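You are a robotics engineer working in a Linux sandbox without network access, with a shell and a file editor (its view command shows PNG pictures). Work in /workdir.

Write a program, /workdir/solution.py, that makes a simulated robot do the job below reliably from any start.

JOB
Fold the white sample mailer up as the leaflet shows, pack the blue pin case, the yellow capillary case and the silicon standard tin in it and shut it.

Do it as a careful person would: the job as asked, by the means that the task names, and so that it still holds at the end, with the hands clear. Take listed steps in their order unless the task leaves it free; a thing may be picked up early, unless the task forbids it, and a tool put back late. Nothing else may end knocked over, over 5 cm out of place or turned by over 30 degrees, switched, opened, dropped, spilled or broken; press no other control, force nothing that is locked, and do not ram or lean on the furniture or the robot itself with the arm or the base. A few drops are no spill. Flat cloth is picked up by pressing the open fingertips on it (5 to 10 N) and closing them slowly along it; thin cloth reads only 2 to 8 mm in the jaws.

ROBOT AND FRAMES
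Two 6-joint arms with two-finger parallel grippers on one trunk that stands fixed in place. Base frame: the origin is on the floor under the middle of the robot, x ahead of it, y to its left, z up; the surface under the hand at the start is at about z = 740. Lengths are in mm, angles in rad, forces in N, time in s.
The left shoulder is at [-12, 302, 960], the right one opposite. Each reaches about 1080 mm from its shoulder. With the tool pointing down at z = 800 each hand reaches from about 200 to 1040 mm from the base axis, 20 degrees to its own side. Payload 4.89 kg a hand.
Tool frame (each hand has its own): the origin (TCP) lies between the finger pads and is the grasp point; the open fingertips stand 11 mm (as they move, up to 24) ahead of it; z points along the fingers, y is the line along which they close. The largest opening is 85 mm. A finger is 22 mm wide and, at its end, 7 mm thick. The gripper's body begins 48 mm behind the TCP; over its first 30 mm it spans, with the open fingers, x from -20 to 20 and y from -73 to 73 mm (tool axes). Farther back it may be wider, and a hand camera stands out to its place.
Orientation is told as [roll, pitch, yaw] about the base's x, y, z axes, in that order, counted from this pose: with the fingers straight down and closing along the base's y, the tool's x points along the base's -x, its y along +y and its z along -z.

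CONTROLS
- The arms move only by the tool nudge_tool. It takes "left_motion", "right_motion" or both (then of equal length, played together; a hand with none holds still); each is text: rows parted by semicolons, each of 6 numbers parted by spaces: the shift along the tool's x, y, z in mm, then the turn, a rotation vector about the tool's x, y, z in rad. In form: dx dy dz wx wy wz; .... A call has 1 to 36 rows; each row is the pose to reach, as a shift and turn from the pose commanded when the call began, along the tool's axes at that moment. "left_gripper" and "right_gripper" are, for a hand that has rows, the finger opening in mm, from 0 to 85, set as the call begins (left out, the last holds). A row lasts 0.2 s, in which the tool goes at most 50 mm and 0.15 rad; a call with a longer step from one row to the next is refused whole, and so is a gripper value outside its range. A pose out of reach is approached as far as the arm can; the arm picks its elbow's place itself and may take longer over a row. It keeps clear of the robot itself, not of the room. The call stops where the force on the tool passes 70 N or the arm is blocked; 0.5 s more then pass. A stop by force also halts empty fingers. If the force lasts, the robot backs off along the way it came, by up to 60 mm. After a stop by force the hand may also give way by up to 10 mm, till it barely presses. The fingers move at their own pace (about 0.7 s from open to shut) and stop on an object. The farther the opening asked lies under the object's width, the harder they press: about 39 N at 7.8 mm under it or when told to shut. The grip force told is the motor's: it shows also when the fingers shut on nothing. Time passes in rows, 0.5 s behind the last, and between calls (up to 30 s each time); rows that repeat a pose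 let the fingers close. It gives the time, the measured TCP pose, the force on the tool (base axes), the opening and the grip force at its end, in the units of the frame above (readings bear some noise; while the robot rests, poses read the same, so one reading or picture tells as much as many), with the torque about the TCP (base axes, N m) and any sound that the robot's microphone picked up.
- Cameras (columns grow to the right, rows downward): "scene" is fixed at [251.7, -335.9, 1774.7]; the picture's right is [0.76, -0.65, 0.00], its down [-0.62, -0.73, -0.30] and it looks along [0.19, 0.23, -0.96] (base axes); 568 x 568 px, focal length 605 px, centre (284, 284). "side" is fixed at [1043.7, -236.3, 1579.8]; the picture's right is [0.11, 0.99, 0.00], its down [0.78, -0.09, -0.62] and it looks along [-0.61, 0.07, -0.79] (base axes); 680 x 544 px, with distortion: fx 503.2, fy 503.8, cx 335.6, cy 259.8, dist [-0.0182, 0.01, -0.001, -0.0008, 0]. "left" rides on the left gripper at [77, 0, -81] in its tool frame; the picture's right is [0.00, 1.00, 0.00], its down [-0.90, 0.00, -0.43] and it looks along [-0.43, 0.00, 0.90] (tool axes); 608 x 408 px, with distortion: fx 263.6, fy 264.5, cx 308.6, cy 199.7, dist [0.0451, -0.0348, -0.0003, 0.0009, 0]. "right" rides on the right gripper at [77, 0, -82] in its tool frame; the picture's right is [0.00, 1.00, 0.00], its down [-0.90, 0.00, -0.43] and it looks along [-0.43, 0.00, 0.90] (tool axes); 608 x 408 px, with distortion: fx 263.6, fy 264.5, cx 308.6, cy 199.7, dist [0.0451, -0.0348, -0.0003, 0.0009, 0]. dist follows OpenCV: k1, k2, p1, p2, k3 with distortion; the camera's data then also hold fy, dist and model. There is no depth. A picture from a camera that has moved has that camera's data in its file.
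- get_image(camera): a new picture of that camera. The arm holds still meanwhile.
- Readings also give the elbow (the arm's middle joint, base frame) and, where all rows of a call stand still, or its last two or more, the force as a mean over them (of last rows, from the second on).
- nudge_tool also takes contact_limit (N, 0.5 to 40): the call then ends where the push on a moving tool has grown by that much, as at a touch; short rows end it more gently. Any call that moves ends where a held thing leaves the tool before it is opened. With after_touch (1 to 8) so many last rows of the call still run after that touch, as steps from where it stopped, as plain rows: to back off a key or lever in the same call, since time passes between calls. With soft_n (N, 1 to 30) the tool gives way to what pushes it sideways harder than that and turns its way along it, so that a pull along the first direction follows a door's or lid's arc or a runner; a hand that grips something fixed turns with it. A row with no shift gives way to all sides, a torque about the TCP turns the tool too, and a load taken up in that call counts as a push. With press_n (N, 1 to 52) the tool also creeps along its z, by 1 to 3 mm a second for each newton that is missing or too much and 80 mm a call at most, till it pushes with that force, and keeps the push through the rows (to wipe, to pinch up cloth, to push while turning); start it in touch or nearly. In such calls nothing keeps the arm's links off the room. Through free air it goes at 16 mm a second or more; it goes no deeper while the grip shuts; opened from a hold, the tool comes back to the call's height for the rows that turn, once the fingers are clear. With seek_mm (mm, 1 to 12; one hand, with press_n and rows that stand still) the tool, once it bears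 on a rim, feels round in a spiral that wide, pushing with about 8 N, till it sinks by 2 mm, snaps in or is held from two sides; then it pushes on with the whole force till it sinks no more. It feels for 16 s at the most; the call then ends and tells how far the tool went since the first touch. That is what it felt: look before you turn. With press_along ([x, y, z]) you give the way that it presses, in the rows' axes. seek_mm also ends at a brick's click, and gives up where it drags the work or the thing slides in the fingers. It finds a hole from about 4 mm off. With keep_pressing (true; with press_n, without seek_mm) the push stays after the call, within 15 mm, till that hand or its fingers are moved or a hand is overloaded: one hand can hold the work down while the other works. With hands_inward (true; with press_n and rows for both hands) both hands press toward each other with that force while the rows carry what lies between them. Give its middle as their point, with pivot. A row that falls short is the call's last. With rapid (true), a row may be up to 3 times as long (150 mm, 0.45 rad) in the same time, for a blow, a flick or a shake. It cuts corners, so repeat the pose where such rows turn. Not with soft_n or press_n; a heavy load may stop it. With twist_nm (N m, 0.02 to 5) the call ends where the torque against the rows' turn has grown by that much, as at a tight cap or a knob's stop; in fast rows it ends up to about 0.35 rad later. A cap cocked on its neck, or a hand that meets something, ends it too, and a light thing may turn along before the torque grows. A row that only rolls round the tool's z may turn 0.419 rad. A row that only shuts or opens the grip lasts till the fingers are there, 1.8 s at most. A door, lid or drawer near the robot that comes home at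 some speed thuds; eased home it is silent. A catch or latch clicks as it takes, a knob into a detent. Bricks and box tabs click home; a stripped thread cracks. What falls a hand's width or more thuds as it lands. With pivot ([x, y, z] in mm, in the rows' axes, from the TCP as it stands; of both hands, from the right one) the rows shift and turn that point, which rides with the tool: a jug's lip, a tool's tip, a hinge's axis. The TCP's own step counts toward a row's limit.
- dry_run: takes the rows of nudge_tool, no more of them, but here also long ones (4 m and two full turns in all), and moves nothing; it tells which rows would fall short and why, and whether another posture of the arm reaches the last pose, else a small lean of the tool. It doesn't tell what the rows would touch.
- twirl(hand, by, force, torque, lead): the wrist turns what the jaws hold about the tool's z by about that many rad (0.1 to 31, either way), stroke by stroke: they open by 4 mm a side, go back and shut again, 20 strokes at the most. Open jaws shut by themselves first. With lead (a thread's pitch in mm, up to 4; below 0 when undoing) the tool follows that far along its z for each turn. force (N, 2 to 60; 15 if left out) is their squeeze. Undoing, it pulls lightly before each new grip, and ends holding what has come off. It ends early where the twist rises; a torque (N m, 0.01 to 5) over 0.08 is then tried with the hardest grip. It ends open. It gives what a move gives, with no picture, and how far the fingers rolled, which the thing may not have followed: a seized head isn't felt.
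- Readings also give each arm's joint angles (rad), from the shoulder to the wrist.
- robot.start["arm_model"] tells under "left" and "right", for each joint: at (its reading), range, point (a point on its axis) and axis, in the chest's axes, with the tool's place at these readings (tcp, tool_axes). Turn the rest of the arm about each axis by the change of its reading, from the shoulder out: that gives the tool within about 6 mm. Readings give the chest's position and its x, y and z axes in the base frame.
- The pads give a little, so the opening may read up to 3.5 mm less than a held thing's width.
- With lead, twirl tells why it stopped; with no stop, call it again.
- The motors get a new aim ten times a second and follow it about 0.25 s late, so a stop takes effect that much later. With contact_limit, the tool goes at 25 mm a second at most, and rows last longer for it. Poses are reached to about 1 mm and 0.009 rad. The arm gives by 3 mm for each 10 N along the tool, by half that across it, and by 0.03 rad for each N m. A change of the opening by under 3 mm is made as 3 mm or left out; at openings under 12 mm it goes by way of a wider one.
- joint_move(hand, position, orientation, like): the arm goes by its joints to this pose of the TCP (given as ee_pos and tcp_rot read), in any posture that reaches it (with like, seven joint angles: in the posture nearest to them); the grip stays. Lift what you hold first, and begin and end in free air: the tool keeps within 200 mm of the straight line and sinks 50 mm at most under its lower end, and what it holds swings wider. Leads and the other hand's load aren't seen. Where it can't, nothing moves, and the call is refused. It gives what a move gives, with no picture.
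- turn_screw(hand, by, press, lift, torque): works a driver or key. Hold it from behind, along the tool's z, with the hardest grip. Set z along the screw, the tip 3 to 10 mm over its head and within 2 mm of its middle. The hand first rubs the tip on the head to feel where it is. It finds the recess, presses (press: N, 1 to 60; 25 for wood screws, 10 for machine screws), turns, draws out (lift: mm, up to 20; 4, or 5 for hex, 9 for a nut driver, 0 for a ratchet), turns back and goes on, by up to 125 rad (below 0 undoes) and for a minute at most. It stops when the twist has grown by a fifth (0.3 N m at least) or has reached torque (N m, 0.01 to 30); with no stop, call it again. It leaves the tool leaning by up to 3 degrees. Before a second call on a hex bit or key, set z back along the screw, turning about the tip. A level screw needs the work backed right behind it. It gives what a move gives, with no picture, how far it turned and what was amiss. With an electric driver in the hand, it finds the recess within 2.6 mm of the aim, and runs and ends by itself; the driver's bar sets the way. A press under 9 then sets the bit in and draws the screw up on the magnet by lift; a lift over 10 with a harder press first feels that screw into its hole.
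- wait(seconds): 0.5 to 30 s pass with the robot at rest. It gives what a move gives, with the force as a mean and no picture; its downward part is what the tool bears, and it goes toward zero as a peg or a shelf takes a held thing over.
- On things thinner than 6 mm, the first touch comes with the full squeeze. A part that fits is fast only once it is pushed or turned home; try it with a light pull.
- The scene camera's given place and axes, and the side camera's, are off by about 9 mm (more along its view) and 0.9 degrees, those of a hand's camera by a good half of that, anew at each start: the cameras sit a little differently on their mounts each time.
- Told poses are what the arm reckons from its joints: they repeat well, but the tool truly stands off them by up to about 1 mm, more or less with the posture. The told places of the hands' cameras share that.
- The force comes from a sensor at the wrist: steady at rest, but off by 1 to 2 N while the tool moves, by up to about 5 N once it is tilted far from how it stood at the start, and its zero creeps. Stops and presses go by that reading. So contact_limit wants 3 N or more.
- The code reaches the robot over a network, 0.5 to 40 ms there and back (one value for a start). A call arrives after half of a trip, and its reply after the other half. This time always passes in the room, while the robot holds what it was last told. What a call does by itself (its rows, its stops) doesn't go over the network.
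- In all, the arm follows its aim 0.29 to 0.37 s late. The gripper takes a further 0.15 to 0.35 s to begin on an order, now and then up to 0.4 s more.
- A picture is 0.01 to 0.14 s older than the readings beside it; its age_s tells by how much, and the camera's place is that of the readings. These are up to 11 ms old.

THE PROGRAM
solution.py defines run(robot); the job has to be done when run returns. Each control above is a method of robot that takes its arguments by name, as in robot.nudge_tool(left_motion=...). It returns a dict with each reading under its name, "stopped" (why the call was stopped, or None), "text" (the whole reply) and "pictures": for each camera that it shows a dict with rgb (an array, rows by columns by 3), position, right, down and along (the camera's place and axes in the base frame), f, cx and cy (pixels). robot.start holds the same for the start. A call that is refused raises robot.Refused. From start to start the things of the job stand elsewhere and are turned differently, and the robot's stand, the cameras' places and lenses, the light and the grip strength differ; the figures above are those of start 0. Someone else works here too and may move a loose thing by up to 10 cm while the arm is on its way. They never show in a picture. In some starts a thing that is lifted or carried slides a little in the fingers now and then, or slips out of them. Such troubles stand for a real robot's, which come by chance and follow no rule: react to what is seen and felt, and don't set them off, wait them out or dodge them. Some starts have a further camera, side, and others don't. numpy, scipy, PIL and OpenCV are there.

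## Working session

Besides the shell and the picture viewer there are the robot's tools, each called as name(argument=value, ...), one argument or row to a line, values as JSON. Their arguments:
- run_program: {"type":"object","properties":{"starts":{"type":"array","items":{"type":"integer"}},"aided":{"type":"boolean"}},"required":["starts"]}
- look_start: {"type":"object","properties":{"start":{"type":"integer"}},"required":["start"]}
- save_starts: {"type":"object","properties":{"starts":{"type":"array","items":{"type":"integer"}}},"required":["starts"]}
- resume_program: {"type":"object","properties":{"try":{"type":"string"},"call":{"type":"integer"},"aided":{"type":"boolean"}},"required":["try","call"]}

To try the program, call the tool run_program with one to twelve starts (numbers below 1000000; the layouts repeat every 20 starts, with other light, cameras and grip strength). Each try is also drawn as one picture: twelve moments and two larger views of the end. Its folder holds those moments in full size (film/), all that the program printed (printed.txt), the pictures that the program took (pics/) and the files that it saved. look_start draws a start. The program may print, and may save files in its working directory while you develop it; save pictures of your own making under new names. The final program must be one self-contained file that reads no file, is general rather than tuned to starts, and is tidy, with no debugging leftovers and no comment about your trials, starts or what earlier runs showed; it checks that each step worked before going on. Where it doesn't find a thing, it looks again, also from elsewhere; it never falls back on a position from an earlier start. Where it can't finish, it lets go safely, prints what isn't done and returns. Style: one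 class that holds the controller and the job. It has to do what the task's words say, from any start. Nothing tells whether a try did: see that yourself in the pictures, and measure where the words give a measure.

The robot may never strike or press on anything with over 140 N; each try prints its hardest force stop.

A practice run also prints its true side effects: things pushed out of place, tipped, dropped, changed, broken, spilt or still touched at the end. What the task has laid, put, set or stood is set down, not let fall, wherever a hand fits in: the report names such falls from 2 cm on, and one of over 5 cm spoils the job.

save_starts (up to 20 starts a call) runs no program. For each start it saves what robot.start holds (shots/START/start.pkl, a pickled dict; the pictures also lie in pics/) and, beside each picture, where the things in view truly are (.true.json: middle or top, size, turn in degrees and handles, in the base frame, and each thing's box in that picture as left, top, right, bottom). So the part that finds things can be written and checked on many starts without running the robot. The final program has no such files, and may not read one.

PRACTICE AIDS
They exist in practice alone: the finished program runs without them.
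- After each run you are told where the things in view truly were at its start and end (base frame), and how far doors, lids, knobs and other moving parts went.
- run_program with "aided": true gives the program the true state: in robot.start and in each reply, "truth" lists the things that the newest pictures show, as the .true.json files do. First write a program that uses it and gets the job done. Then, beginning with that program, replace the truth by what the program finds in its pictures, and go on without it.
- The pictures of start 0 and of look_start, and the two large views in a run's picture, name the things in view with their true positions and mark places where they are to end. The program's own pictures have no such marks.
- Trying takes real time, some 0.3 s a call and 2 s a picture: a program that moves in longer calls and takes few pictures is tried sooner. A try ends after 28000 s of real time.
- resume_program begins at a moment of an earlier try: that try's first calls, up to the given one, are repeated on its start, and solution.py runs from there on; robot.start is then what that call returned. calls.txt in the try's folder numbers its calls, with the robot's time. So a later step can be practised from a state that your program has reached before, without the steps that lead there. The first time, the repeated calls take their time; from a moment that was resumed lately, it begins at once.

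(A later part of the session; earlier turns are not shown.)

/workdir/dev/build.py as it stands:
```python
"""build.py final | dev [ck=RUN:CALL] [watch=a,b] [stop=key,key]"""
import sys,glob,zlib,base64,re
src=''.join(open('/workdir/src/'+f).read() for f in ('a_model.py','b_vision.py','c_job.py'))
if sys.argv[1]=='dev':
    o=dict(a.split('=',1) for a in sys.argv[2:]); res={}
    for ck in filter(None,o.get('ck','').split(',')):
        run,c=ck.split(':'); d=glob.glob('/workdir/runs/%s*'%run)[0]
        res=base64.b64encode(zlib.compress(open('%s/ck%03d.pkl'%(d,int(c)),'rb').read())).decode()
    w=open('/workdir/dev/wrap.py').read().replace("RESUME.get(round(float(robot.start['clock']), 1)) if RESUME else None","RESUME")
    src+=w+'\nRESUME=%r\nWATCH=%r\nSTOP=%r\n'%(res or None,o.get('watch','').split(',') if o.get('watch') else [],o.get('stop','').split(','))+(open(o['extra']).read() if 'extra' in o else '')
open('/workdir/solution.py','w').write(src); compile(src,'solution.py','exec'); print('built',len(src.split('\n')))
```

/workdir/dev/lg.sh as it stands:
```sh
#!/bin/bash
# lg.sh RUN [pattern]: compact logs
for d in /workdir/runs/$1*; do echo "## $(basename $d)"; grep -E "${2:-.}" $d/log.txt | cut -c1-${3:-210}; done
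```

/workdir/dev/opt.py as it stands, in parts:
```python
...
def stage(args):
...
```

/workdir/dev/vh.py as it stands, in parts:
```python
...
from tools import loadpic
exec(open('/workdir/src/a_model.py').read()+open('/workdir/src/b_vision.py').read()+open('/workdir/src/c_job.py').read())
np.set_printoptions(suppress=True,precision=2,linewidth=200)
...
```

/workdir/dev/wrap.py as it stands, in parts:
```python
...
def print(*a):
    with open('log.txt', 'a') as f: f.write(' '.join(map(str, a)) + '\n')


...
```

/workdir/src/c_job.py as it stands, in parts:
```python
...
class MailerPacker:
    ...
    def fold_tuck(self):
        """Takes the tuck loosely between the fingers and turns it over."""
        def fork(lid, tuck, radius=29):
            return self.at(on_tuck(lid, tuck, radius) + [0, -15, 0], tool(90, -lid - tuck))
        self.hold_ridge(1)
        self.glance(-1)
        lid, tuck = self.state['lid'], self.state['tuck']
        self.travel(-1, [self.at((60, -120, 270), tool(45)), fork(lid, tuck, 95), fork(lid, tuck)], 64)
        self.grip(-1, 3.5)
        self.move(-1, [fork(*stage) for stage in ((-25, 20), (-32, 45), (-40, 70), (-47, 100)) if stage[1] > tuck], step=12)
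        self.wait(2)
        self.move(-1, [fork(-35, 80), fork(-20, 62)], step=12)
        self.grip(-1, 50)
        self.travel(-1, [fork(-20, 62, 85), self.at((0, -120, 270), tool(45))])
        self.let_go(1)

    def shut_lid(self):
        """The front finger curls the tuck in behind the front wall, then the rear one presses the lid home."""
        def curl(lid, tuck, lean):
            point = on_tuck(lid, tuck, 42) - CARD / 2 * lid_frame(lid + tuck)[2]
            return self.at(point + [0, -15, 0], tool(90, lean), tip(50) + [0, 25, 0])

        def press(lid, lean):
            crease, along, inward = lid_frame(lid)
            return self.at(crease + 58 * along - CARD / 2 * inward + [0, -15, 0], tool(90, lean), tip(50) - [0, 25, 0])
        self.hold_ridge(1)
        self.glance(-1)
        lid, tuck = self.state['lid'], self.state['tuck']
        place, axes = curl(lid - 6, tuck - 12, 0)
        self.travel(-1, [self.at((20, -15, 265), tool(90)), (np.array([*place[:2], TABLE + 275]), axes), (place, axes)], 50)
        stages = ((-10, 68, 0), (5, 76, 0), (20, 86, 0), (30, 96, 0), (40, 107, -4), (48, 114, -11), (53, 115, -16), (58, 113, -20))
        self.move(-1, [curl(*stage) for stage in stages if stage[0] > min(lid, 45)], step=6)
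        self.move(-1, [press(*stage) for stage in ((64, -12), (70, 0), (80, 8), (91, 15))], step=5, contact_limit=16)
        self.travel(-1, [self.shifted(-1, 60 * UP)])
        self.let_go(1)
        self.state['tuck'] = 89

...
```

resume_program(
  try="056_start101",
  call=196,
  aided=true,
)

```text
start 101: the program ran to its end; ended at 869 s after 178 calls; force stops 0; side effects: none; picture: runs/060_start101/film.png
truly, at the start (base frame, mm): white sample mailer middle [427.0, -56.0, 741.0], turned -79.0 degrees; blue pin case middle [477.0, -455.0, 756.0], turned -136.0 degrees; white sample mailer inside top [431.0, -56.0, 743.0], turned -79.0 degrees; yellow capillary case middle [422.0, -397.0, 756.0], turned -136.0 degrees; silicon standard tin middle [518.0, 279.0, 756.0], turned 26.0 degrees; lint-free cloth middle [667.0, -648.0, 851.0], its own corners [[762.0, -712.0, 851.0], [731.0, -558.0, 852.0], [576.0, -586.0, 853.0], [607.0, -740.0, 851.0]], 100% lying open; white sample mailer tuck flap middle [672.0, -8.0, 741.0], turned to -0.0 degrees (shut 90.0, open 0.0); white sample mailer lid middle [593.0, -24.0, 741.0], turned to -0.0 degrees (shut 90.0, open 0.0); white sample mailer left lid wing middle [573.0, 76.0, 741.0], turned to 0.0 degrees (shut 90.0, open 0.0); dispatch board middle [446.0, -423.0, 744.0], turned -136.0 degrees; mailer leaflet middle [810.0, -137.0, 873.0], turned -94.0 degrees; white sample mailer back wall middle [511.0, -40.0, 741.0], turned to -0.0 degrees (shut 90.0, open 0.0); white sample mailer left back ear middle [488.0, 65.0, 741.0], turned to 0.0 degrees (shut 90.0, open 0.0); white sample mailer right lid wing middle [612.0, -124.0, 741.0], turned to 0.0 degrees (shut 90.0, open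 0.0); white sample mailer right back ear middle [530.0, -146.0, 741.0], turned to 0.0 degrees (shut 90.0, open 0.0); white sample mailer right inner wall middle [464.0, -249.0, 741.0], turned to -0.0 degrees (shut 90.0, open 0.0)
truly, at the end (base frame, mm): white sample mailer middle [417.0, -3.0, 741.0], turned -89.0 degrees; blue pin case middle [419.0, -2.0, 751.0], turned -179.0 degrees; white sample mailer inside top [421.0, -3.0, 743.0], turned -89.0 degrees; yellow capillary case middle [394.0, -4.0, 767.0], turned -89.0 degrees; silicon standard tin middle [441.0, -2.0, 767.0], turned 26.0 degrees; white sample mailer right wall top middle [419.0, -89.0, 809.0], turned to 93.4 degrees (shut 90.0, open 0.0); white sample mailer left wall top middle [416.0, 82.0, 809.0], turned to 93.0 degrees (shut 90.0, open 0.0); white sample mailer right lid wing middle [419.0, -78.0, 785.0], turned to 96.3 degrees (shut 90.0, open 0.0); white sample mailer left lid wing middle [417.0, 71.0, 785.0], turned to 95.1 degrees (shut 90.0, open 0.0); white sample mailer right outer wall middle [419.0, -92.0, 776.0], turned to 89.6 degrees (shut 90.0, open 0.0); white sample mailer left outer wall middle [416.0, 85.0, 776.0], turned to 89.6 degrees (shut 90.0, open 0.0); white sample mailer left front ear middle [387.0, 81.0, 774.0], turned to 89.4 degrees (shut 90.0, open 0.0); white sample mailer right inner wall middle [418.0, -85.0, 776.0], turned to 86.0 degrees (shut 90.0, open 0.0); white sample mailer left inner wall middle [416.0, 78.0, 776.0], turned to 86.4 degrees (shut 90.0, open 0.0); white sample mailer right back ear middle [447.0, -88.0, 774.0], turned to 89.5 degrees (shut 90.0, open 0.0); white sample mailer left back ear middle [444.0, 82.0, 774.0], turned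 to 89.5 degrees (shut 90.0, open 0.0)
truly, parts that move: white sample mailer tuck flap turns from 90 (shut) to 0 (open) degrees: -0 at the start, -4.2 to 111 on the way, 90.6 at the end; white sample mailer lid turns from 90 (shut) to 0 (open) degrees: -0 at the start, -49.1 to 89 on the way, 89 at the end; white sample mailer left lid wing turns from 90 (shut) to 0 (open) degrees: 0 at the start, 0 to 169.6 on the way, 95.1 at the end; white sample mailer back wall turns from 90 (shut) to 0 (open) degrees: -0 at the start, -0 to 91 on the way, 91 at the end; white sample mailer left back ear turns from 90 (shut) to 0 (open) degrees: 0 at the start, 0 to 90.1 on the way, 89.5 at the end; white sample mailer right lid wing turns from 90 (shut) to 0 (open) degrees: 0 at the start, -1.4 to 171.8 on the way, 96.3 at the end; white sample mailer right back ear turns from 90 (shut) to 0 (open) degrees: 0 at the start, 0 to 90.1 on the way, 89.5 at the end; white sample mailer right inner wall turns from 90 (shut) to 0 (open) degrees: -0 at the start, -0 to 86.9 on the way, 86 at the end
```

```bash
cd /workdir; dev/lg.sh 060 . 150 | grep -v "press_down\|gl[lr] "
```

```text
## 060_start101
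== fold_side_wall 1 c196 t475
     hold_wall r c201 F [-3. -2. 18.] tip [ -5. -84.   7.] w9 
     crease_ridge l c205 F [-2.  1. 14.] tip [ 1. 70. 65.] w0 
     > c214 stopped in row 6 (left hand): the held thing left the tool; the commanded pose is now the measured one
     > c216 heard: click
  OBS c224 t527 a0.66 418 -2 1 Fro=90 Bac=89 lbEar=87 lfEar=107(90) lWal=89 
== open_lid c224 t527
     > c234 stopped in row 3 (right hand): the held thing left the tool; the commanded pose is now the measured one
  OBS c238 t562 a0.69 419 -0 1 Fro=90 Bac=90 Lid=-24 
== pack blue pin case c238 t562
  item blue p c240 t562 [ 476.6 -452.5  765.3   42.7] a0.86 ([477.0, -455.0, 756.0], -136.0, 0)
  item blue p c242 t573 [ 477.9 -454.1  761.    43.5] a0.93 ([477.0, -455.0, 756.0], -136.0, 0)
     pick_up r c243 F [-0.  0.  0.] tip [  44. -461.   48.] w71 
  item blue p c244 t579 [ 477.3 -454.3  762.8   43.6] a0.92 ([477.0, -455.0, 756.0], -136.0, 0)
     take r c245 F [ 0. -1.  1.] tip [  44. -462.    8.] w71 
     pack r c252 F [-0. -0.  1.] tip [-8. -0.  7.] w50 
  OBS c258 t605 a0.68 418 -0 1 Fro=90 Bac=90 Lid=-24 
  item blue p c260 t616 [419.9   1.3 758.3   0.5] a0.94 ([419.0, 0.0, 751.0], -180.0, 0)
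== pack yellow capillary case c261 t619
  item yellow c263 t619 [ 423.  -396.8  761.8   43.3] a0.83 ([422.0, -397.0, 756.0], -136.0, 0)
  item yellow c265 t624 [ 422.7 -396.9  763.2   43.7] a0.91 ([422.0, -397.0, 756.0], -136.0, 0)
     pick_up r c266 F [-0. -0.  0.] tip [  -1. -396.   54.] w50 
  item yellow c267 t630 [ 422.5 -396.8  762.8   43.4] a0.91 ([422.0, -397.0, 756.0], -136.0, 0)
     take r c268 F [0. 0. 1.] tip [  -2. -397.    8.] w51 
     pack r c275 F [ 0. -0.  1.] tip [ 0. -0. 28.] w30 
     make_room r c279 F [ 1. -0.  0.] tip [34.  1. 25.] w0 Fro=90 Bac=89 Lid=-22 lbEar=89 lWal=90 lRid=93 lLin=86 rbEar=89 rWal=90 rRid=93 rLin=86 x=4
     make_room r c281 F [ 1. -0.  0.] tip [ 6. -0. 26.] w0 Fro=90 Bac=89 lbEar=89 lfEar=90 lWal=90 lRid=93 lLin=86 rbEar=89 rWal=90 rRid=93 rLin=86 x=
     make_room r c283 F [ 0. -0. -0.] tip [14. -1. 90.] w0 Fro=90 Bac=89 Lid=-22 lbEar=89 lWal=90 lRid=93 lLin=86 rbEar=89 rWal=90 rRid=93 rLin=86 x=4
  OBS c287 t664 a0.66 418 -0 1 Fro=90 Bac=90 Lid=-24 
  item yellow c289 t674 [394.5  -0.7 776.5  90.6] a0.91 ([395.0, -2.0, 767.0], -89.0, 0)
== pack silicon standard tin c290 t677
  item silico c292 t677 [513.7 278.4 770.   26.5] a0.82 ([518.0, 279.0, 756.0], 26.0, 0)
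  item silico c294 t680 [515.3 279.7 768.6  26.5] a0.82 ([518.0, 279.0, 756.0], 26.0, 0)
     pick_up l c295 F [-0.  0. -0.] tip [101. 278.  58.] w62 
  item silico c296 t686 [515.  279.7 766.6  26.5] a0.77 ([518.0, 279.0, 756.0], 26.0, 0)
     take l c297 F [-0.  0. -0.] tip [101. 278.  10.] w62 
     pack l c304 F [-0.  1. -1.] tip [21.  0. 27.] w42 
  OBS c310 t712 a0.66 418 -0 1 Fro=90 Bac=90 Lid=-24 
  item silico c312 t722 [438.1   1.7 785.5   1. ] a0.85 ([442.0, 0.0, 767.0], 26.0, 0)
== fold_wing 1 c313 t724
     > c324 stopped in row 3 (right hand): the held thing left the tool; the commanded pose is now the measured one
  OBS c328 t750 a0.66 417 1 2 Fro=90 Bac=91 Lid=-22 lWin=95 
== fold_wing -1 c328 t750
     > c339 stopped in row 3 (left hand): the held thing left the tool; the commanded pose is now the measured one
  OBS c343 t784 a0.65 416 -1 1 Fro=90 Bac=91 Lid=-20 lWin=96 rWin=97 
== fold_tuck c343 t784
     > c356 stopped in row 3 (left hand): the held thing left the tool; the commanded pose is now the measured one
  OBS c360 t826 a0.67 417 -1 1 Fro=93 Bac=87 Lid=-14(-18) Tuc=52 lWin=95 rWin=97 
== shut_lid c360 t826
     shut_lid r c368 F [-1.  1.  4.] tip [-30. -14.  78.] w50 
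     > c370 stopped in row 3 (left hand): the held thing left the tool; the commanded pose is now the measured one
  OBS c374 t869 a0.76 417 -3 1 Fro=89 Bac=91 Lid=90 Tuc=96 lWin=111(95) rWin=110(96) 
The mailer is folded, packed and shut.
END c374 t869
```

```bash
cd /workdir; ls runs/060_start101/pics | tail -40 | tr '\n' ' '; python3 - <<'E'
import cv2,glob,numpy as np,json
fs=sorted(glob.glob('runs/060_start101/pics/*_left.png'))
print(fs)
E
```

```text
349_right.json 349_right.png 356_left.json 356_left.png 357_right.json 357_right.png 359_left.json 359_left.png 362_right.json 362_right.png 365_left.json 365_left.png 375_left.json 375_left.png 376_right.json 376_right.png 378_left.json 378_left.png 381_right.json 381_right.png 391_left.json 391_left.png 392_right.json 392_right.png 394_left.json 394_left.png 397_right.json 397_right.png 409_left.json 409_left.png 410_right.json 410_right.png 412_left.json 412_left.png 415_right.json 415_right.png 424_left.json 424_left.png 425_right.json 425_right.png ['runs/060_start101/pics/243_left.png', 'runs/060_start101/pics/265_left.png', 'runs/060_start101/pics/272_left.png', 'runs/060_start101/pics/280_left.png', 'runs/060_start101/pics/282_left.png', 'runs/060_start101/pics/294_left.png', 'runs/060_start101/pics/302_left.png', 'runs/060_start101/pics/305_left.png', 'runs/060_start101/pics/307_left.png', 'runs/060_start101/pics/319_left.png', 'runs/060_start101/pics/332_left.png', 'runs/060_start101/pics/335_left.png', 'runs/060_start101/pics/337_left.png', 'runs/060_start101/pics/340_left.png', 'runs/060_start101/pics/342_left.png', 'runs/060_start101/pics/356_left.png', 'runs/060_start101/pics/359_left.png', 'runs/060_start101/pics/365_left.png', 'runs/060_start101/pics/375_left.png', 'runs/060_start101/pics/378_left.png',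 'runs/060_start101/pics/391_left.png', 'runs/060_start101/pics/394_left.png', 'runs/060_start101/pics/409_left.png', 'runs/060_start101/pics/412_left.png', 'runs/060_start101/pics/424_left.png']
```

```bash
cd /workdir; python3 - <<'E'
import cv2,numpy as np
ims=[cv2.resize(cv2.imread(f'runs/060_start101/pics/{n}_left.png')[40:260,150:470],None,fx=1.5,fy=1.5,interpolation=cv2.INTER_CUBIC) for n in (307,359)]
cv2.imwrite('pics/a.png',np.hstack(ims))
E
```

```text
(no output)
```

View /workdir/pics/a.png

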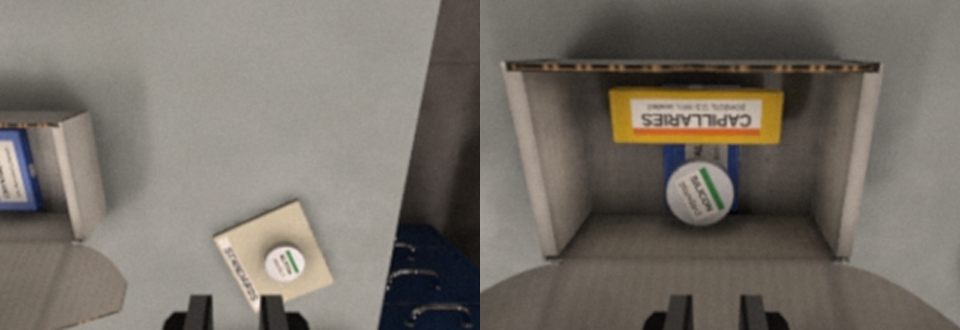

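```bash
cd /workdir; python3 - <<'E'
s=open('src/c_job.py').read()
old='''        lid, tuck = self.state['lid'], self.state['tuck']
        place, axes = curl(lid - 6, tuck - 12, 0)'''
assert old in s
s=s.replace(old,'''        lid, tuck = min(self.state['lid'], 45), self.state['tuck']
        place, axes = curl(lid - 6, tuck - 12, 0)''')
s=s.replace("if stage[0] > min(lid, 45)]","if stage[0] > lid]")
open('src/c_job.py','w').write(s)
E
python3 dev/build.py dev; timeout 500 python3 dev/fake2.py 2>&1 | tail -30 | cut -c1-220
```

```text
built 1367
0(463 -155 -32) t=613 slide[440   0   0] front_wall hands 3 @54
1(427 -56 11) t=608 slide[440   0   0] 
2(476 -45 16) t=611 slide[430   0   0] ears 1 standard 3 l@204
3(375 -70 1) t=608 slide[440   0   0] 
4(388 11 -8) t=606 slide[440   0   0] front_wall hands 3 @51 | pack blue joint 6 r2@409
5(476 -92 0) t=609 slide[440   0   0] front_wall hands 3 @52 | ears 1 standard 3 l@204
6(375 -4 4) t=608 slide[410  10  -3] ears -1 joint 10 r2@181
7(360 -43 14) t=607 slide[400 -30   6] ears -1 joint 8 r2@182 | ears 1 joint 10 l2@219 | ears 1 standard 3 l@203
8(379 -33 -7) t=607 slide[440   0   0] front_wall hands 3 @50 | pack yell joint 9 r2@445
9(478 29 7) t=606 slide[440   0   0] 
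10(415 96 17) t=609 slide[430  20   0] 
11(372 21 4) t=608 slide[440   0   0] pack blue joint 6 r2@409
12(466 17 0) t=609 slide[440  20   0] front_wall hands 3 @51
13(406 83 -50) t=612 slide[440 -10   0] back_wall laundry  4 l@116
14(479 -8 2) t=608 slide[440   0   0] 
15(376 8 32) t=611 slide[440  20   0] pack blue stand 5 r@412 | pack sili joint 9 l2@490
16(403 65 18) t=609 slide[420 -10   0] 
17(441 76 -23) t=608 slide[440  10   0] front_wall hands 3 @51
18(441 -66 -29) t=614 slide[440   0   0] front_wall hands 3 @53
19(366 82 -27) t=607 slide[440  70   0] raise_front_wall arms 11 upperw3@11 | front_wall arms 11 upperw3@45 | front_wall hands 3 @51 | ears 1 joint 8 l2@222 | pack blue joint 10 r2@410
```

run_program(
  starts=[124,125,126,127,129,130,132,133,134,135,137,139],
  aided=true,
)

```text
start 124: the program ran to its end; ended at 1016 s after 387 calls; force stops 0; side effects: none; picture: runs/061_start124/film.png
truly, at the start (base frame, mm): white sample mailer middle [388.0, 11.0, 741.0], turned -98.0 degrees; blue pin case middle [342.0, -365.0, 756.0], turned 118.0 degrees; white sample mailer inside top [392.0, 10.0, 743.0], turned -98.0 degrees; yellow capillary case middle [412.0, -327.0, 756.0], turned 118.0 degrees; silicon standard tin middle [465.0, 296.0, 756.0], turned -7.0 degrees; lint-free cloth middle [616.0, -598.0, 851.0], its own corners [[711.0, -662.0, 851.0], [681.0, -508.0, 852.0], [526.0, -536.0, 853.0], [557.0, -690.0, 851.0]], 100% lying open; blue lab t-shirt middle [777.0, 338.0, 788.0], its own corners (two of the hem, then the upper outer ends) [[769.0, 432.0, 748.0], [797.0, 328.0, 746.0], [648.0, 418.0, 756.0], [837.0, 408.0, 745.0]], the middle of its top edge [745.0, 227.0, 748.0], 12% lying open; laundry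 basket middle [755.0, 330.0, 785.0], turned 180.0 degrees; sponge middle [810.0, -600.0, 866.0]; white sample mailer left lid wing middle [570.0, 88.0, 741.0], turned to 0.0 degrees (shut 90.0, open 0.0); standards board middle [464.0, 286.0, 744.0], turned -7.0 degrees; white sample mailer left back ear middle [487.0, 106.0, 741.0], turned to 0.0 degrees (shut 90.0, open 0.0); white sample mailer left inner wall middle [416.0, 205.0, 741.0], turned to -0.0 degrees (shut 90.0, open 0.0); sponge middle [920.0, -600.0, 866.0]; white sample mailer left wall top middle [411.0, 169.0, 741.0], turned to -0.0 degrees (shut 90.0, open 0.0); mailer leaflet middle [756.0, -84.0, 873.0], turned -97.0 degrees
truly, at the end (base frame, mm): white sample mailer middle [431.0, -23.0, 741.0], turned -89.0 degrees; blue pin case middle [432.0, -24.0, 751.0], turned -178.0 degrees; white sample mailer inside top [435.0, -23.0, 743.0], turned -89.0 degrees; yellow capillary case middle [407.0, -26.0, 767.0], turned 91.0 degrees; silicon standard tin middle [454.0, -23.0, 767.0], turned -6.0 degrees; white sample mailer left wall top middle [429.0, 62.0, 809.0], turned to 93.0 degrees (shut 90.0, open 0.0); white sample mailer right wall top middle [433.0, -108.0, 809.0], turned to 91.9 degrees (shut 90.0, open 0.0); white sample mailer left lid wing middle [430.0, 52.0, 784.0], turned to 94.7 degrees (shut 90.0, open 0.0); white sample mailer left outer wall middle [429.0, 65.0, 776.0], turned to 89.6 degrees (shut 90.0, open 0.0); white sample mailer right lid wing middle [434.0, -98.0, 784.0], turned to 95.1 degrees (shut 90.0, open 0.0); white sample mailer right outer wall middle [433.0, -112.0, 776.0], turned to 89.6 degrees (shut 90.0, open 0.0); white sample mailer right front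 ear middle [404.0, -109.0, 774.0], turned to 89.5 degrees (shut 90.0, open 0.0); white sample mailer left front ear middle [400.0, 61.0, 774.0], turned to 89.4 degrees (shut 90.0, open 0.0); white sample mailer left inner wall middle [429.0, 58.0, 776.0], turned to 86.3 degrees (shut 90.0, open 0.0); white sample mailer right inner wall middle [433.0, -105.0, 776.0], turned to 87.5 degrees (shut 90.0, open 0.0); white sample mailer left back ear middle [457.0, 62.0, 774.0], turned to 89.5 degrees (shut 90.0, open 0.0)
truly, parts that move: white sample mailer left lid wing turns from 90 (shut) to 0 (open) degrees: 0 at the start, 0 to 169 on the way, 94.7 at the end; white sample mailer left back ear turns from 90 (shut) to 0 (open) degrees: 0 at the start, -16.1 to 152.9 on the way, 89.5 at the end; white sample mailer left inner wall turns from 90 (shut) to 0 (open) degrees: -0 at the start, -0 to 109.5 on the way, 86.3 at the end; white sample mailer left wall top turns from 90 (shut) to 0 (open) degrees: -0 at the start, -0.4 to 100.2 on the way, 93 at the end; white sample mailer right inner wall turns from 90 (shut) to 0 (open) degrees: -0 at the start, -0 to 109.5 on the way, 87.5 at the end; white sample mailer right wall top turns from 90 (shut) to 0 (open) degrees: -0 at the start, -0 to 97.3 on the way, 91.9 at the end; white sample mailer left outer wall turns from 90 (shut) to 0 (open) degrees: -0 at the start, -0.1 to 90.4 on the way, 89.6 at the end; white sample mailer right outer wall turns from 90 (shut) to 0 (open) degrees: -0 at the start, -0 to 90.4 on the way, 89.6 at the end

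start 125: the program ran to its end; ended at 921 s after 372 calls; force stops 0; side effects: none; picture: runs/061_start125/film.png
truly, at the start (base frame, mm): white sample mailer middle [476.0, -92.0, 741.0], turned -90.0 degrees; blue pin case middle [529.0, -408.0, 756.0], turned -79.0 degrees; white sample mailer inside top [480.0, -92.0, 743.0], turned -90.0 degrees; yellow capillary case middle [451.0, -424.0, 756.0], turned -79.0 degrees; silicon standard tin middle [550.0, 295.0, 756.0], turned -22.0 degrees; lint-free cloth middle [717.0, -648.0, 851.0], its own corners [[812.0, -712.0, 851.0], [781.0, -558.0, 852.0], [626.0, -586.0, 853.0], [657.0, -740.0, 851.0]], 100% lying open; dispatch board middle [485.0, -417.0, 744.0], turned -79.0 degrees; white sample mailer left back ear middle [559.0, 17.0, 741.0], turned to 0.0 degrees (shut 90.0, open 0.0); white sample mailer right inner wall middle [477.0, -288.0, 741.0], turned to -0.0 degrees (shut 90.0, open 0.0); white sample mailer left outer wall middle [475.0, 31.0, 741.0], turned to -0.0 degrees (shut 90.0, open 0.0); white sample mailer left lid wing middle [644.0, 12.0, 741.0], turned to 0.0 degrees (shut 90.0, open 0.0); white sample mailer left wall top middle [474.0, 68.0, 741.0], turned to -0.0 degrees (shut 90.0, open 0.0); white sample mailer left inner wall middle [474.0, 105.0, 741.0], turned to -0.0 degrees (shut 90.0, open 0.0); white sample mailer back wall middle [561.0, -91.0, 741.0], turned to -0.0 degrees (shut 90.0, open 0.0); white sample mailer lid middle [645.0, -90.0, 741.0], turned to -0.0 degrees (shut 90.0, open 0.0); white sample mailer right wall top middle [477.0, -251.0, 741.0], turned to -0.0 degrees (shut 90.0, open 0.0)
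truly, at the end (base frame, mm): white sample mailer middle [432.0, 2.0, 741.0], turned -86.0 degrees; blue pin case middle [434.0, 2.0, 751.0], turned 4.0 degrees; white sample mailer inside top [436.0, 2.0, 743.0], turned -86.0 degrees; yellow capillary case middle [409.0, -2.0, 767.0], turned -86.0 degrees; silicon standard tin middle [454.0, 3.0, 767.0], turned -21.0 degrees; white sample mailer left wall top middle [426.0, 86.0, 809.0], turned to 92.9 degrees (shut 90.0, open 0.0); white sample mailer right wall top middle [439.0, -83.0, 809.0], turned to 93.4 degrees (shut 90.0, open 0.0); white sample mailer left outer wall middle [426.0, 90.0, 776.0], turned to 89.6 degrees (shut 90.0, open 0.0); white sample mailer left lid wing middle [428.0, 76.0, 783.0], turned to 95.0 degrees (shut 90.0, open 0.0); white sample mailer right front ear middle [410.0, -86.0, 774.0], turned to 89.5 degrees (shut 90.0, open 0.0); white sample mailer right lid wing middle [440.0, -74.0, 783.0], turned to 93.2 degrees (shut 90.0, open 0.0); white sample mailer right outer wall middle [439.0, -87.0, 776.0], turned to 89.6 degrees (shut 90.0, open 0.0); white sample mailer left front ear middle [397.0, 84.0, 774.0], turned to 89.4 degrees (shut 90.0, open 0.0); white sample mailer left inner wall middle [426.0, 83.0, 776.0], turned to 86.4 degrees (shut 90.0, open 0.0); white sample mailer right inner wall middle [439.0, -80.0, 776.0], turned to 85.9 degrees (shut 90.0, open 0.0); white sample mailer left back ear middle [454.0, 89.0, 774.0], turned to 89.5 degrees (shut 90.0, open 0.0)
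truly, parts that move: white sample mailer left back ear turns from 90 (shut) to 0 (open) degrees: 0 at the start, -11.9 to 151.7 on the way, 89.5 at the end; white sample mailer right inner wall turns from 90 (shut) to 0 (open) degrees: -0 at the start, -0 to 109.5 on the way, 85.9 at the end; white sample mailer left outer wall turns from 90 (shut) to 0 (open) degrees: -0 at the start, -0.2 to 90.4 on the way, 89.6 at the end; white sample mailer left lid wing turns from 90 (shut) to 0 (open) degrees: 0 at the start, 0 to 170 on the way, 95 at the end; white sample mailer left wall top turns from 90 (shut) to 0 (open) degrees: -0 at the start, -0.4 to 100 on the way, 92.9 at the end; white sample mailer left inner wall turns from 90 (shut) to 0 (open) degrees: -0 at the start, -0 to 109.1 on the way, 86.4 at the end; white sample mailer back wall turns from 90 (shut) to 0 (open) degrees: -0 at the start, -0 to 141.9 on the way, 91.1 at the end; white sample mailer lid turns from 90 (shut) to 0 (open) degrees: -0 at the start, -49.1 to 90.5 on the way, 90.5 at the end

start 126: the program ran to its end; ended at 916 s after 375 calls; force stops 0; side effects: none; picture: runs/061_start126/film.png
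truly, at the start (base frame, mm): white sample mailer middle [375.0, -4.0, 741.0], turned -86.0 degrees; blue pin case middle [579.0, -279.0, 756.0], turned -102.0 degrees; white sample mailer inside top [379.0, -3.0, 743.0], turned -86.0 degrees; yellow capillary case middle [500.0, -263.0, 756.0], turned -102.0 degrees; silicon standard tin middle [495.0, 381.0, 756.0], turned -82.0 degrees; lint-free cloth middle [617.0, -548.0, 851.0], its own corners [[712.0, -612.0, 851.0], [681.0, -458.0, 852.0], [526.0, -486.0, 853.0], [557.0, -640.0, 851.0]], 100% lying open; sponge middle [810.0, -550.0, 866.0]; white sample mailer left lid wing middle [535.0, 111.0, 741.0], turned to 0.0 degrees (shut 90.0, open 0.0); dispatch board middle [535.0, -270.0, 744.0], turned -102.0 degrees; sponge middle [920.0, -550.0, 866.0]; blue lab t-shirt middle [777.0, 389.0, 788.0], its own corners (two of the hem, then the upper outer ends) [[769.0, 483.0, 748.0], [796.0, 378.0, 746.0], [648.0, 468.0, 756.0], [837.0, 458.0, 745.0]], the middle of its top edge [745.0, 278.0, 748.0], 12% lying open; laundry basket middle [755.0, 380.0, 785.0], turned -180.0 degrees; mailer leaflet middle [774.0, -4.0, 873.0], turned -84.0 degrees; white sample mailer left back ear middle [450.0, 110.0, 741.0], turned to 0.0 degrees (shut 90.0, open 0.0); standards board middle [485.0, 379.0, 744.0], turned -82.0 degrees; white sample mailer tuck flap middle [624.0, 15.0, 741.0], turned to -0.0 degrees (shut 90.0, open 0.0)
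truly, at the end (base frame, mm): white sample mailer middle [408.0, 0.0, 741.0], turned -92.0 degrees; blue pin case middle [412.0, -1.0, 751.0], turned 178.0 degrees; white sample mailer inside top [412.0, -1.0, 743.0], turned -92.0 degrees; yellow capillary case middle [386.0, 1.0, 767.0], turned -93.0 degrees; silicon standard tin middle [431.0, -2.0, 767.0], turned -81.0 degrees; white sample mailer left wall top middle [411.0, 85.0, 809.0], turned to 93.0 degrees (shut 90.0, open 0.0); white sample mailer right wall top middle [405.0, -86.0, 809.0], turned to 92.2 degrees (shut 90.0, open 0.0); white sample mailer right lid wing middle [406.0, -75.0, 784.0], turned to 94.7 degrees (shut 90.0, open 0.0); white sample mailer left lid wing middle [412.0, 73.0, 784.0], turned to 96.9 degrees (shut 90.0, open 0.0); white sample mailer left outer wall middle [411.0, 88.0, 776.0], turned to 89.6 degrees (shut 90.0, open 0.0); white sample mailer right outer wall middle [405.0, -89.0, 776.0], turned to 89.6 degrees (shut 90.0, open 0.0); white sample mailer left front ear middle [382.0, 86.0, 774.0], turned to 89.4 degrees (shut 90.0, open 0.0); white sample mailer right front ear middle [376.0, -84.0, 774.0], turned to 89.5 degrees (shut 90.0, open 0.0); white sample mailer left inner wall middle [411.0, 81.0, 776.0], turned to 86.4 degrees (shut 90.0, open 0.0); white sample mailer right inner wall middle [405.0, -82.0, 776.0], turned to 87.2 degrees (shut 90.0, open 0.0); white sample mailer right back ear middle [433.0, -87.0, 774.0], turned to 89.5 degrees (shut 90.0, open 0.0)
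truly, parts that move: white sample mailer left lid wing turns from 90 (shut) to 0 (open) degrees: 0 at the start, 0 to 170.3 on the way, 96.9 at the end; white sample mailer left back ear turns from 90 (shut) to 0 (open) degrees: 0 at the start, -12 to 153.2 on the way, 89.5 at the end; white sample mailer tuck flap turns from 90 (shut) to 0 (open) degrees: -0 at the start, -4.4 to 113.7 on the way, 90.3 at the end; white sample mailer right inner wall turns from 90 (shut) to 0 (open) degrees: -0 at the start, -0 to 109.5 on the way, 87.2 at the end; white sample mailer left inner wall turns from 90 (shut) to 0 (open) degrees: -0 at the start, -0 to 109.6 on the way, 86.4 at the end; white sample mailer right wall top turns from 90 (shut) to 0 (open) degrees: -0 at the start, -0 to 98.7 on the way, 92.2 at the end; white sample mailer left wall top turns from 90 (shut) to 0 (open) degrees: -0 at the start, -0.4 to 98.5 on the way, 93 at the end; white sample mailer right outer wall turns from 90 (shut) to 0 (open) degrees: -0 at the start, -0 to 90.4 on the way, 89.6 at the end

start 127: the program ran to its end; ended at 1013 s after 416 calls; force stops 0; side effects: none; picture: runs/061_start127/film.png
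truly, at the start (base frame, mm): white sample mailer middle [360.0, -43.0, 741.0], turned -76.0 degrees; blue pin case middle [550.0, -373.0, 756.0], turned -31.0 degrees; white sample mailer inside top [364.0, -42.0, 743.0], turned -76.0 degrees; yellow capillary case middle [509.0, -442.0, 756.0], turned -31.0 degrees; silicon standard tin middle [500.0, 213.0, 756.0], turned -65.0 degrees; lint-free cloth middle [617.0, -698.0, 851.0], its own corners [[712.0, -762.0, 851.0], [681.0, -608.0, 852.0], [526.0, -636.0, 853.0], [557.0, -790.0, 851.0]], 100% lying open; white sample mailer tuck flap middle [602.0, 18.0, 741.0], turned to -0.0 degrees (shut 90.0, open 0.0); white sample mailer lid middle [524.0, -1.0, 741.0], turned to -0.0 degrees (shut 90.0, open 0.0); white sample mailer left lid wing middle [499.0, 97.0, 741.0], turned to 0.0 degrees (shut 90.0, open 0.0); sponge middle [810.0, -700.0, 866.0]; dispatch board middle [527.0, -412.0, 744.0], turned -31.0 degrees; mailer leaflet middle [754.0, -136.0, 873.0], turned -93.0 degrees; white sample mailer back wall middle [443.0, -22.0, 741.0], turned to -0.0 degrees (shut 90.0, open 0.0); white sample mailer right lid wing middle [549.0, -100.0, 741.0], turned to 0.0 degrees (shut 90.0, open 0.0); white sample mailer left back ear middle [415.0, 82.0, 741.0], turned to 0.0 degrees (shut 90.0, open 0.0); white sample mailer right back ear middle [468.0, -127.0, 741.0], turned to 0.0 degrees (shut 90.0, open 0.0)
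truly, at the end (base frame, mm): white sample mailer middle [417.0, -3.0, 741.0], turned -84.0 degrees; blue pin case middle [419.0, -3.0, 751.0], turned 6.0 degrees; white sample mailer inside top [421.0, -3.0, 743.0], turned -84.0 degrees; yellow capillary case middle [395.0, -5.0, 767.0], turned -84.0 degrees; silicon standard tin middle [440.0, 0.0, 767.0], turned -74.0 degrees; white sample mailer left wall top middle [407.0, 82.0, 809.0], turned to 93.2 degrees (shut 90.0, open 0.0); white sample mailer right wall top middle [426.0, -88.0, 809.0], turned to 93.5 degrees (shut 90.0, open 0.0); white sample mailer left lid wing middle [409.0, 71.0, 785.0], turned to 94.7 degrees (shut 90.0, open 0.0); white sample mailer left outer wall middle [407.0, 85.0, 776.0], turned to 89.6 degrees (shut 90.0, open 0.0); white sample mailer right lid wing middle [426.0, -77.0, 785.0], turned to 95.0 degrees (shut 90.0, open 0.0); white sample mailer right front ear middle [397.0, -91.0, 774.0], turned to 89.5 degrees (shut 90.0, open 0.0); white sample mailer right outer wall middle [427.0, -91.0, 776.0], turned to 89.6 degrees (shut 90.0, open 0.0); white sample mailer left inner wall middle [408.0, 78.0, 776.0], turned to 86.2 degrees (shut 90.0, open 0.0); white sample mailer left front ear middle [378.0, 78.0, 774.0], turned to 89.5 degrees (shut 90.0, open 0.0); white sample mailer right inner wall middle [426.0, -84.0, 776.0], turned to 85.9 degrees (shut 90.0, open 0.0); white sample mailer left back ear middle [435.0, 85.0, 774.0], turned to 89.5 degrees (shut 90.0, open 0.0)
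truly, parts that move: white sample mailer tuck flap turns from 90 (shut) to 0 (open) degrees: -0 at the start, -4.3 to 114.5 on the way, 90.7 at the end; white sample mailer lid turns from 90 (shut) to 0 (open) degrees: -0 at the start, -49.2 to 89 on the way, 89 at the end; white sample mailer left lid wing turns from 90 (shut) to 0 (open) degrees: 0 at the start, -1.3 to 169.4 on the way, 94.7 at the end; white sample mailer back wall turns from 90 (shut) to 0 (open) degrees: -0 at the start, -0 to 142.4 on the way, 91.1 at the end; white sample mailer right lid wing turns from 90 (shut) to 0 (open) degrees: 0 at the start, -1.5 to 170.4 on the way, 95 at the end; white sample mailer left back ear turns from 90 (shut) to 0 (open) degrees: 0 at the start, -12.8 to 153.3 on the way, 89.5 at the end; white sample mailer right back ear turns from 90 (shut) to 0 (open) degrees: 0 at the start, -12.8 to 156 on the way, 89.5 at the end; white sample mailer right inner wall turns from 90 (shut) to 0 (open) degrees: -0 at the start, -0 to 109.4 on the way, 85.9 at the end

start 129: the program ran to its end; ended at 918 s after 371 calls; force stops 0; side effects: none; picture: runs/061_start129/film.png
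truly, at the start (base frame, mm): white sample mailer middle [478.0, 29.0, 741.0], turned -83.0 degrees; blue pin case middle [473.0, -436.0, 756.0], turned 150.0 degrees; white sample mailer inside top [482.0, 29.0, 743.0], turned -83.0 degrees; yellow capillary case middle [513.0, -367.0, 756.0], turned 150.0 degrees; silicon standard tin middle [529.0, 352.0, 756.0], turned 81.0 degrees; lint-free cloth middle [717.0, -598.0, 851.0], its own corners [[812.0, -662.0, 851.0], [781.0, -508.0, 852.0], [626.0, -536.0, 853.0], [657.0, -690.0, 851.0]], 100% lying open; white sample mailer left back ear middle [549.0, 145.0, 741.0], turned to 0.0 degrees (shut 90.0, open 0.0); white sample mailer back wall middle [563.0, 38.0, 741.0], turned to -0.0 degrees (shut 90.0, open 0.0); white sample mailer left outer wall middle [464.0, 150.0, 741.0], turned to -0.0 degrees (shut 90.0, open 0.0); white sample mailer left lid wing middle [634.0, 149.0, 741.0], turned to 0.0 degrees (shut 90.0, open 0.0); white sample mailer left wall top middle [460.0, 187.0, 741.0], turned to -0.0 degrees (shut 90.0, open 0.0); white sample mailer lid middle [646.0, 48.0, 741.0], turned to -0.0 degrees (shut 90.0, open 0.0); dispatch board middle [495.0, -397.0, 744.0], turned 150.0 degrees; white sample mailer left inner wall middle [456.0, 224.0, 741.0], turned to -0.0 degrees (shut 90.0, open 0.0); white sample mailer left front ear middle [382.0, 126.0, 741.0], turned to -0.0 degrees (shut 90.0, open 0.0); white sample mailer front wall middle [393.0, 19.0, 741.0], turned to 0.0 degrees (shut 90.0, open 0.0)
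truly, at the end (base frame, mm): white sample mailer middle [436.0, 5.0, 741.0], turned -88.0 degrees; blue pin case middle [439.0, 6.0, 751.0], turned -178.0 degrees; white sample mailer inside top [440.0, 6.0, 743.0], turned -88.0 degrees; yellow capillary case middle [413.0, 5.0, 767.0], turned 92.0 degrees; silicon standard tin middle [460.0, 7.0, 767.0], turned 82.0 degrees; white sample mailer left wall top middle [433.0, 91.0, 809.0], turned to 93.0 degrees (shut 90.0, open 0.0); white sample mailer right wall top middle [440.0, -80.0, 809.0], turned to 93.1 degrees (shut 90.0, open 0.0); white sample mailer left lid wing middle [434.0, 80.0, 785.0], turned to 95.1 degrees (shut 90.0, open 0.0); white sample mailer right lid wing middle [440.0, -68.0, 785.0], turned to 97.9 degrees (shut 90.0, open 0.0); white sample mailer left outer wall middle [432.0, 94.0, 776.0], turned to 89.6 degrees (shut 90.0, open 0.0); white sample mailer right outer wall middle [440.0, -83.0, 776.0], turned to 89.6 degrees (shut 90.0, open 0.0); white sample mailer right front ear middle [411.0, -81.0, 774.0], turned to 89.5 degrees (shut 90.0, open 0.0); white sample mailer left front ear middle [403.0, 89.0, 774.0], turned to 89.5 degrees (shut 90.0, open 0.0); white sample mailer left inner wall middle [433.0, 87.0, 776.0], turned to 86.4 degrees (shut 90.0, open 0.0); white sample mailer right inner wall middle [440.0, -76.0, 776.0], turned to 86.3 degrees (shut 90.0, open 0.0); white sample mailer left back ear middle [461.0, 92.0, 774.0], turned to 89.5 degrees (shut 90.0, open 0.0)
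truly, parts that move: white sample mailer left back ear turns from 90 (shut) to 0 (open) degrees: 0 at the start, -14.7 to 150.7 on the way, 89.5 at the end; white sample mailer back wall turns from 90 (shut) to 0 (open) degrees: -0 at the start, -0 to 143.3 on the way, 91 at the end; white sample mailer left outer wall turns from 90 (shut) to 0 (open) degrees: -0 at the start, -0.1 to 90.4 on the way, 89.6 at the end; white sample mailer left lid wing turns from 90 (shut) to 0 (open) degrees: 0 at the start, 0 to 169.7 on the way, 95.1 at the end; white sample mailer left wall top turns from 90 (shut) to 0 (open) degrees: -0 at the start, -0.4 to 100.3 on the way, 93 at the end; white sample mailer lid turns from 90 (shut) to 0 (open) degrees: -0 at the start, -48.9 to 88.5 on the way, 88.5 at the end; white sample mailer left inner wall turns from 90 (shut) to 0 (open) degrees: -0 at the start, -0 to 109.5 on the way, 86.4 at the end; white sample mailer left front ear turns from 90 (shut) to 0 (open) degrees: -0 at the start, -15.8 to 161.5 on the way, 89.5 at the end

start 130: the program ran to its end; ended at 991 s after 358 calls; force stops 0; side effects: none; picture: runs/061_start130/film.png
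truly, at the start (base frame, mm): white sample mailer middle [415.0, 96.0, 741.0], turned -73.0 degrees; blue pin case middle [552.0, -273.0, 756.0], turned -80.0 degrees; white sample mailer inside top [419.0, 97.0, 743.0], turned -73.0 degrees; yellow capillary case middle [473.0, -287.0, 756.0], turned -80.0 degrees; silicon standard tin middle [475.0, 379.0, 756.0], turned 92.0 degrees; white sample mailer tuck flap middle [654.0, 169.0, 741.0], turned to -0.0 degrees (shut 90.0, open 0.0); white sample mailer left lid wing middle [547.0, 243.0, 741.0], turned to 0.0 degrees (shut 90.0, open 0.0); white sample mailer lid middle [577.0, 145.0, 741.0], turned to -0.0 degrees (shut 90.0, open 0.0); dispatch board middle [507.0, -281.0, 744.0], turned -80.0 degrees; laundry basket middle [805.0, 380.0, 785.0], turned 180.0 degrees; blue lab t-shirt middle [827.0, 388.0, 788.0], its own corners (two of the hem, then the upper outer ends) [[819.0, 482.0, 748.0], [847.0, 378.0, 746.0], [698.0, 468.0, 756.0], [887.0, 458.0, 745.0]], the middle of its top edge [795.0, 277.0, 748.0], 12% lying open; white sample mailer right inner wall middle [472.0, -92.0, 741.0], turned to -0.0 degrees (shut 90.0, open 0.0); white sample mailer left back ear middle [464.0, 224.0, 741.0], turned to 0.0 degrees (shut 90.0, open 0.0); white sample mailer right lid wing middle [606.0, 48.0, 741.0], turned to 0.0 degrees (shut 90.0, open 0.0); white sample mailer back wall middle [497.0, 121.0, 741.0], turned to -0.0 degrees (shut 90.0, open 0.0); mailer leaflet middle [816.0, -29.0, 873.0], turned -91.0 degrees
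truly, at the end (base frame, mm): white sample mailer middle [424.0, 20.0, 741.0], turned -88.0 degrees; blue pin case middle [552.0, -273.0, 756.0], turned -80.0 degrees; white sample mailer inside top [428.0, 20.0, 743.0], turned -88.0 degrees; yellow capillary case middle [503.0, -292.0, 756.0], turned -84.0 degrees; silicon standard tin middle [475.0, 379.0, 756.0], turned 92.0 degrees; white sample mailer left lid wing middle [492.0, 124.0, 855.0], turned to 0.2 degrees (shut 90.0, open 0.0); white sample mailer right lid wing middle [499.0, -79.0, 855.0], turned to -1.5 degrees (shut 90.0, open 0.0); white sample mailer left wall top middle [421.0, 105.0, 809.0], turned to 93.4 degrees (shut 90.0, open 0.0); white sample mailer right wall top middle [426.0, -65.0, 809.0], turned to 93.6 degrees (shut 90.0, open 0.0); white sample mailer tuck flap middle [528.0, 23.0, 929.0], turned to -1.5 degrees (shut 90.0, open 0.0); white sample mailer left outer wall middle [421.0, 109.0, 776.0], turned to 89.6 degrees (shut 90.0, open 0.0); white sample mailer right outer wall middle [426.0, -68.0, 776.0], turned to 89.6 degrees (shut 90.0, open 0.0); white sample mailer left front ear middle [393.0, 104.0, 774.0], turned to 89.5 degrees (shut 90.0, open 0.0); white sample mailer left inner wall middle [421.0, 101.0, 776.0], turned to 86.0 degrees (shut 90.0, open 0.0); white sample mailer right front ear middle [398.0, -66.0, 774.0], turned to 89.5 degrees (shut 90.0, open 0.0); white sample mailer right inner wall middle [426.0, -61.0, 776.0], turned to 85.8 degrees (shut 90.0, open 0.0)
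truly, parts that move: white sample mailer tuck flap turns from 90 (shut) to 0 (open) degrees: -0 at the start, -4.4 to -0 on the way, -1.5 at the end; white sample mailer left lid wing turns from 90 (shut) to 0 (open) degrees: 0 at the start, 0 to 0.2 on the way, 0.2 at the end; white sample mailer lid turns from 90 (shut) to 0 (open) degrees: -0 at the start, -48.8 to 1.2 on the way, -22.3 at the end; white sample mailer right inner wall turns from 90 (shut) to 0 (open) degrees: -0 at the start, -0 to 109.5 on the way, 85.8 at the end; white sample mailer left back ear turns from 90 (shut) to 0 (open) degrees: 0 at the start, -14.7 to 154.4 on the way, 89.5 at the end; white sample mailer right lid wing turns from 90 (shut) to 0 (open) degrees: 0 at the start, -1.7 to 1.4 on the way, -1.5 at the end; white sample mailer back wall turns from 90 (shut) to 0 (open) degrees: -0 at the start, -0 to 143.2 on the way, 89.1 at the end; white sample mailer left outer wall turns from 90 (shut) to 0 (open) degrees: -0 at the start, -0.1 to 90.4 on the way, 89.6 at the end

start 132: the program ran to its end; ended at 983 s after 397 calls; force stops 0; side effects: none; picture: runs/061_start132/film.png
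truly, at the start (base frame, mm): white sample mailer middle [466.0, 17.0, 741.0], turned -90.0 degrees; blue pin case middle [616.0, -293.0, 756.0], turned -92.0 degrees; white sample mailer inside top [470.0, 17.0, 743.0], turned -90.0 degrees; yellow capillary case middle [536.0, -290.0, 756.0], turned -92.0 degrees; silicon standard tin middle [590.0, 328.0, 756.0], turned 141.0 degrees; lint-free cloth middle [716.0, -548.0, 851.0], its own corners [[811.0, -612.0, 851.0], [781.0, -458.0, 852.0], [626.0, -486.0, 853.0], [657.0, -640.0, 851.0]], 100% lying open; dispatch board middle [571.0, -291.0, 744.0], turned -92.0 degrees; white sample mailer left lid wing middle [634.0, 120.0, 741.0], turned to 0.0 degrees (shut 90.0, open 0.0); white sample mailer left back ear middle [549.0, 125.0, 741.0], turned to 0.0 degrees (shut 90.0, open 0.0); standards board middle [597.0, 336.0, 744.0], turned 141.0 degrees; white sample mailer left inner wall middle [464.0, 213.0, 741.0], turned to -0.0 degrees (shut 90.0, open 0.0); white sample mailer left wall top middle [465.0, 177.0, 741.0], turned to -0.0 degrees (shut 90.0, open 0.0); white sample mailer left outer wall middle [465.0, 139.0, 741.0], turned to -0.0 degrees (shut 90.0, open 0.0); white sample mailer lid middle [636.0, 18.0, 741.0], turned to -0.0 degrees (shut 90.0, open 0.0); white sample mailer right inner wall middle [468.0, -179.0, 741.0], turned to -0.0 degrees (shut 90.0, open 0.0); white sample mailer back wall middle [552.0, 18.0, 741.0], turned to -0.0 degrees (shut 90.0, open 0.0)
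truly, at the end (base frame, mm): white sample mailer middle [434.0, 28.0, 741.0], turned -88.0 degrees; blue pin case middle [438.0, 28.0, 751.0], turned -178.0 degrees; white sample mailer inside top [438.0, 28.0, 743.0], turned -88.0 degrees; yellow capillary case middle [411.0, 27.0, 767.0], turned -88.0 degrees; silicon standard tin middle [458.0, 28.0, 767.0], turned 142.0 degrees; white sample mailer left wall top middle [431.0, 113.0, 809.0], turned to 93.0 degrees (shut 90.0, open 0.0); white sample mailer right wall top middle [438.0, -57.0, 809.0], turned to 93.2 degrees (shut 90.0, open 0.0); white sample mailer left lid wing middle [433.0, 103.0, 784.0], turned to 95.9 degrees (shut 90.0, open 0.0); white sample mailer left outer wall middle [431.0, 117.0, 776.0], turned to 89.6 degrees (shut 90.0, open 0.0); white sample mailer right lid wing middle [438.0, -46.0, 784.0], turned to 96.1 degrees (shut 90.0, open 0.0); white sample mailer right outer wall middle [438.0, -60.0, 776.0], turned to 89.6 degrees (shut 90.0, open 0.0); white sample mailer right front ear middle [409.0, -58.0, 774.0], turned to 89.5 degrees (shut 90.0, open 0.0); white sample mailer left front ear middle [402.0, 112.0, 774.0], turned to 89.4 degrees (shut 90.0, open 0.0); white sample mailer left inner wall middle [431.0, 110.0, 776.0], turned to 86.4 degrees (shut 90.0, open 0.0); white sample mailer right inner wall middle [438.0, -53.0, 776.0], turned to 86.2 degrees (shut 90.0, open 0.0); white sample mailer left back ear middle [459.0, 114.0, 774.0], turned to 89.5 degrees (shut 90.0, open 0.0)
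truly, parts that move: white sample mailer left lid wing turns from 90 (shut) to 0 (open) degrees: 0 at the start, -1.1 to 171.6 on the way, 95.9 at the end; white sample mailer left back ear turns from 90 (shut) to 0 (open) degrees: 0 at the start, -9.8 to 153 on the way, 89.5 at the end; white sample mailer left inner wall turns from 90 (shut) to 0 (open) degrees: -0 at the start, -0 to 109.4 on the way, 86.4 at the end; white sample mailer left wall top turns from 90 (shut) to 0 (open) degrees: -0 at the start, -0.5 to 100.2 on the way, 93 at the end; white sample mailer left outer wall turns from 90 (shut) to 0 (open) degrees: -0 at the start, -0.2 to 90.4 on the way, 89.6 at the end; white sample mailer lid turns from 90 (shut) to 0 (open) degrees: -0 at the start, -48.5 to 89.8 on the way, 89.8 at the end; white sample mailer right inner wall turns from 90 (shut) to 0 (open) degrees: -0 at the start, -0 to 109.5 on the way, 86.2 at the end; white sample mailer back wall turns from 90 (shut) to 0 (open) degrees: -0 at the start, -0 to 141 on the way, 91 at the end

start 133: the program ran to its end; ended at 1111 s after 372 calls; force stops 0; side effects: none; picture: runs/061_start133/film.png
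truly, at the start (base frame, mm): white sample mailer middle [406.0, 83.0, 741.0], turned -140.0 degrees; blue pin case middle [484.0, -327.0, 756.0], turned 114.0 degrees; white sample mailer inside top [409.0, 80.0, 743.0], turned -140.0 degrees; yellow capillary case middle [557.0, -295.0, 756.0], turned 114.0 degrees; silicon standard tin middle [498.0, 331.0, 756.0], turned -151.0 degrees; white sample mailer left inner wall middle [557.0, 209.0, 741.0], turned to -0.0 degrees (shut 90.0, open 0.0); standards board middle [494.0, 340.0, 744.0], turned -151.0 degrees; white sample mailer left wall top middle [529.0, 185.0, 741.0], turned to -0.0 degrees (shut 90.0, open 0.0); laundry basket middle [755.0, 330.0, 785.0], turned -180.0 degrees; blue lab t-shirt middle [777.0, 339.0, 788.0], its own corners (two of the hem, then the upper outer ends) [[769.0, 433.0, 748.0], [796.0, 328.0, 746.0], [648.0, 418.0, 756.0], [837.0, 408.0, 745.0]], the middle of its top edge [745.0, 228.0, 748.0], 12% lying open; white sample mailer left outer wall middle [500.0, 161.0, 741.0], turned to -0.0 degrees (shut 90.0, open 0.0); white sample mailer left front ear middle [435.0, 217.0, 741.0], turned to -0.0 degrees (shut 90.0, open 0.0); dispatch board middle [525.0, -309.0, 744.0], turned 114.0 degrees; lint-free cloth middle [617.0, -598.0, 851.0], its own corners [[712.0, -662.0, 851.0], [681.0, -508.0, 852.0], [526.0, -536.0, 853.0], [557.0, -690.0, 851.0]], 100% lying open; white sample mailer left back ear middle [543.0, 87.0, 741.0], turned to 0.0 degrees (shut 90.0, open 0.0); sponge middle [810.0, -600.0, 866.0]
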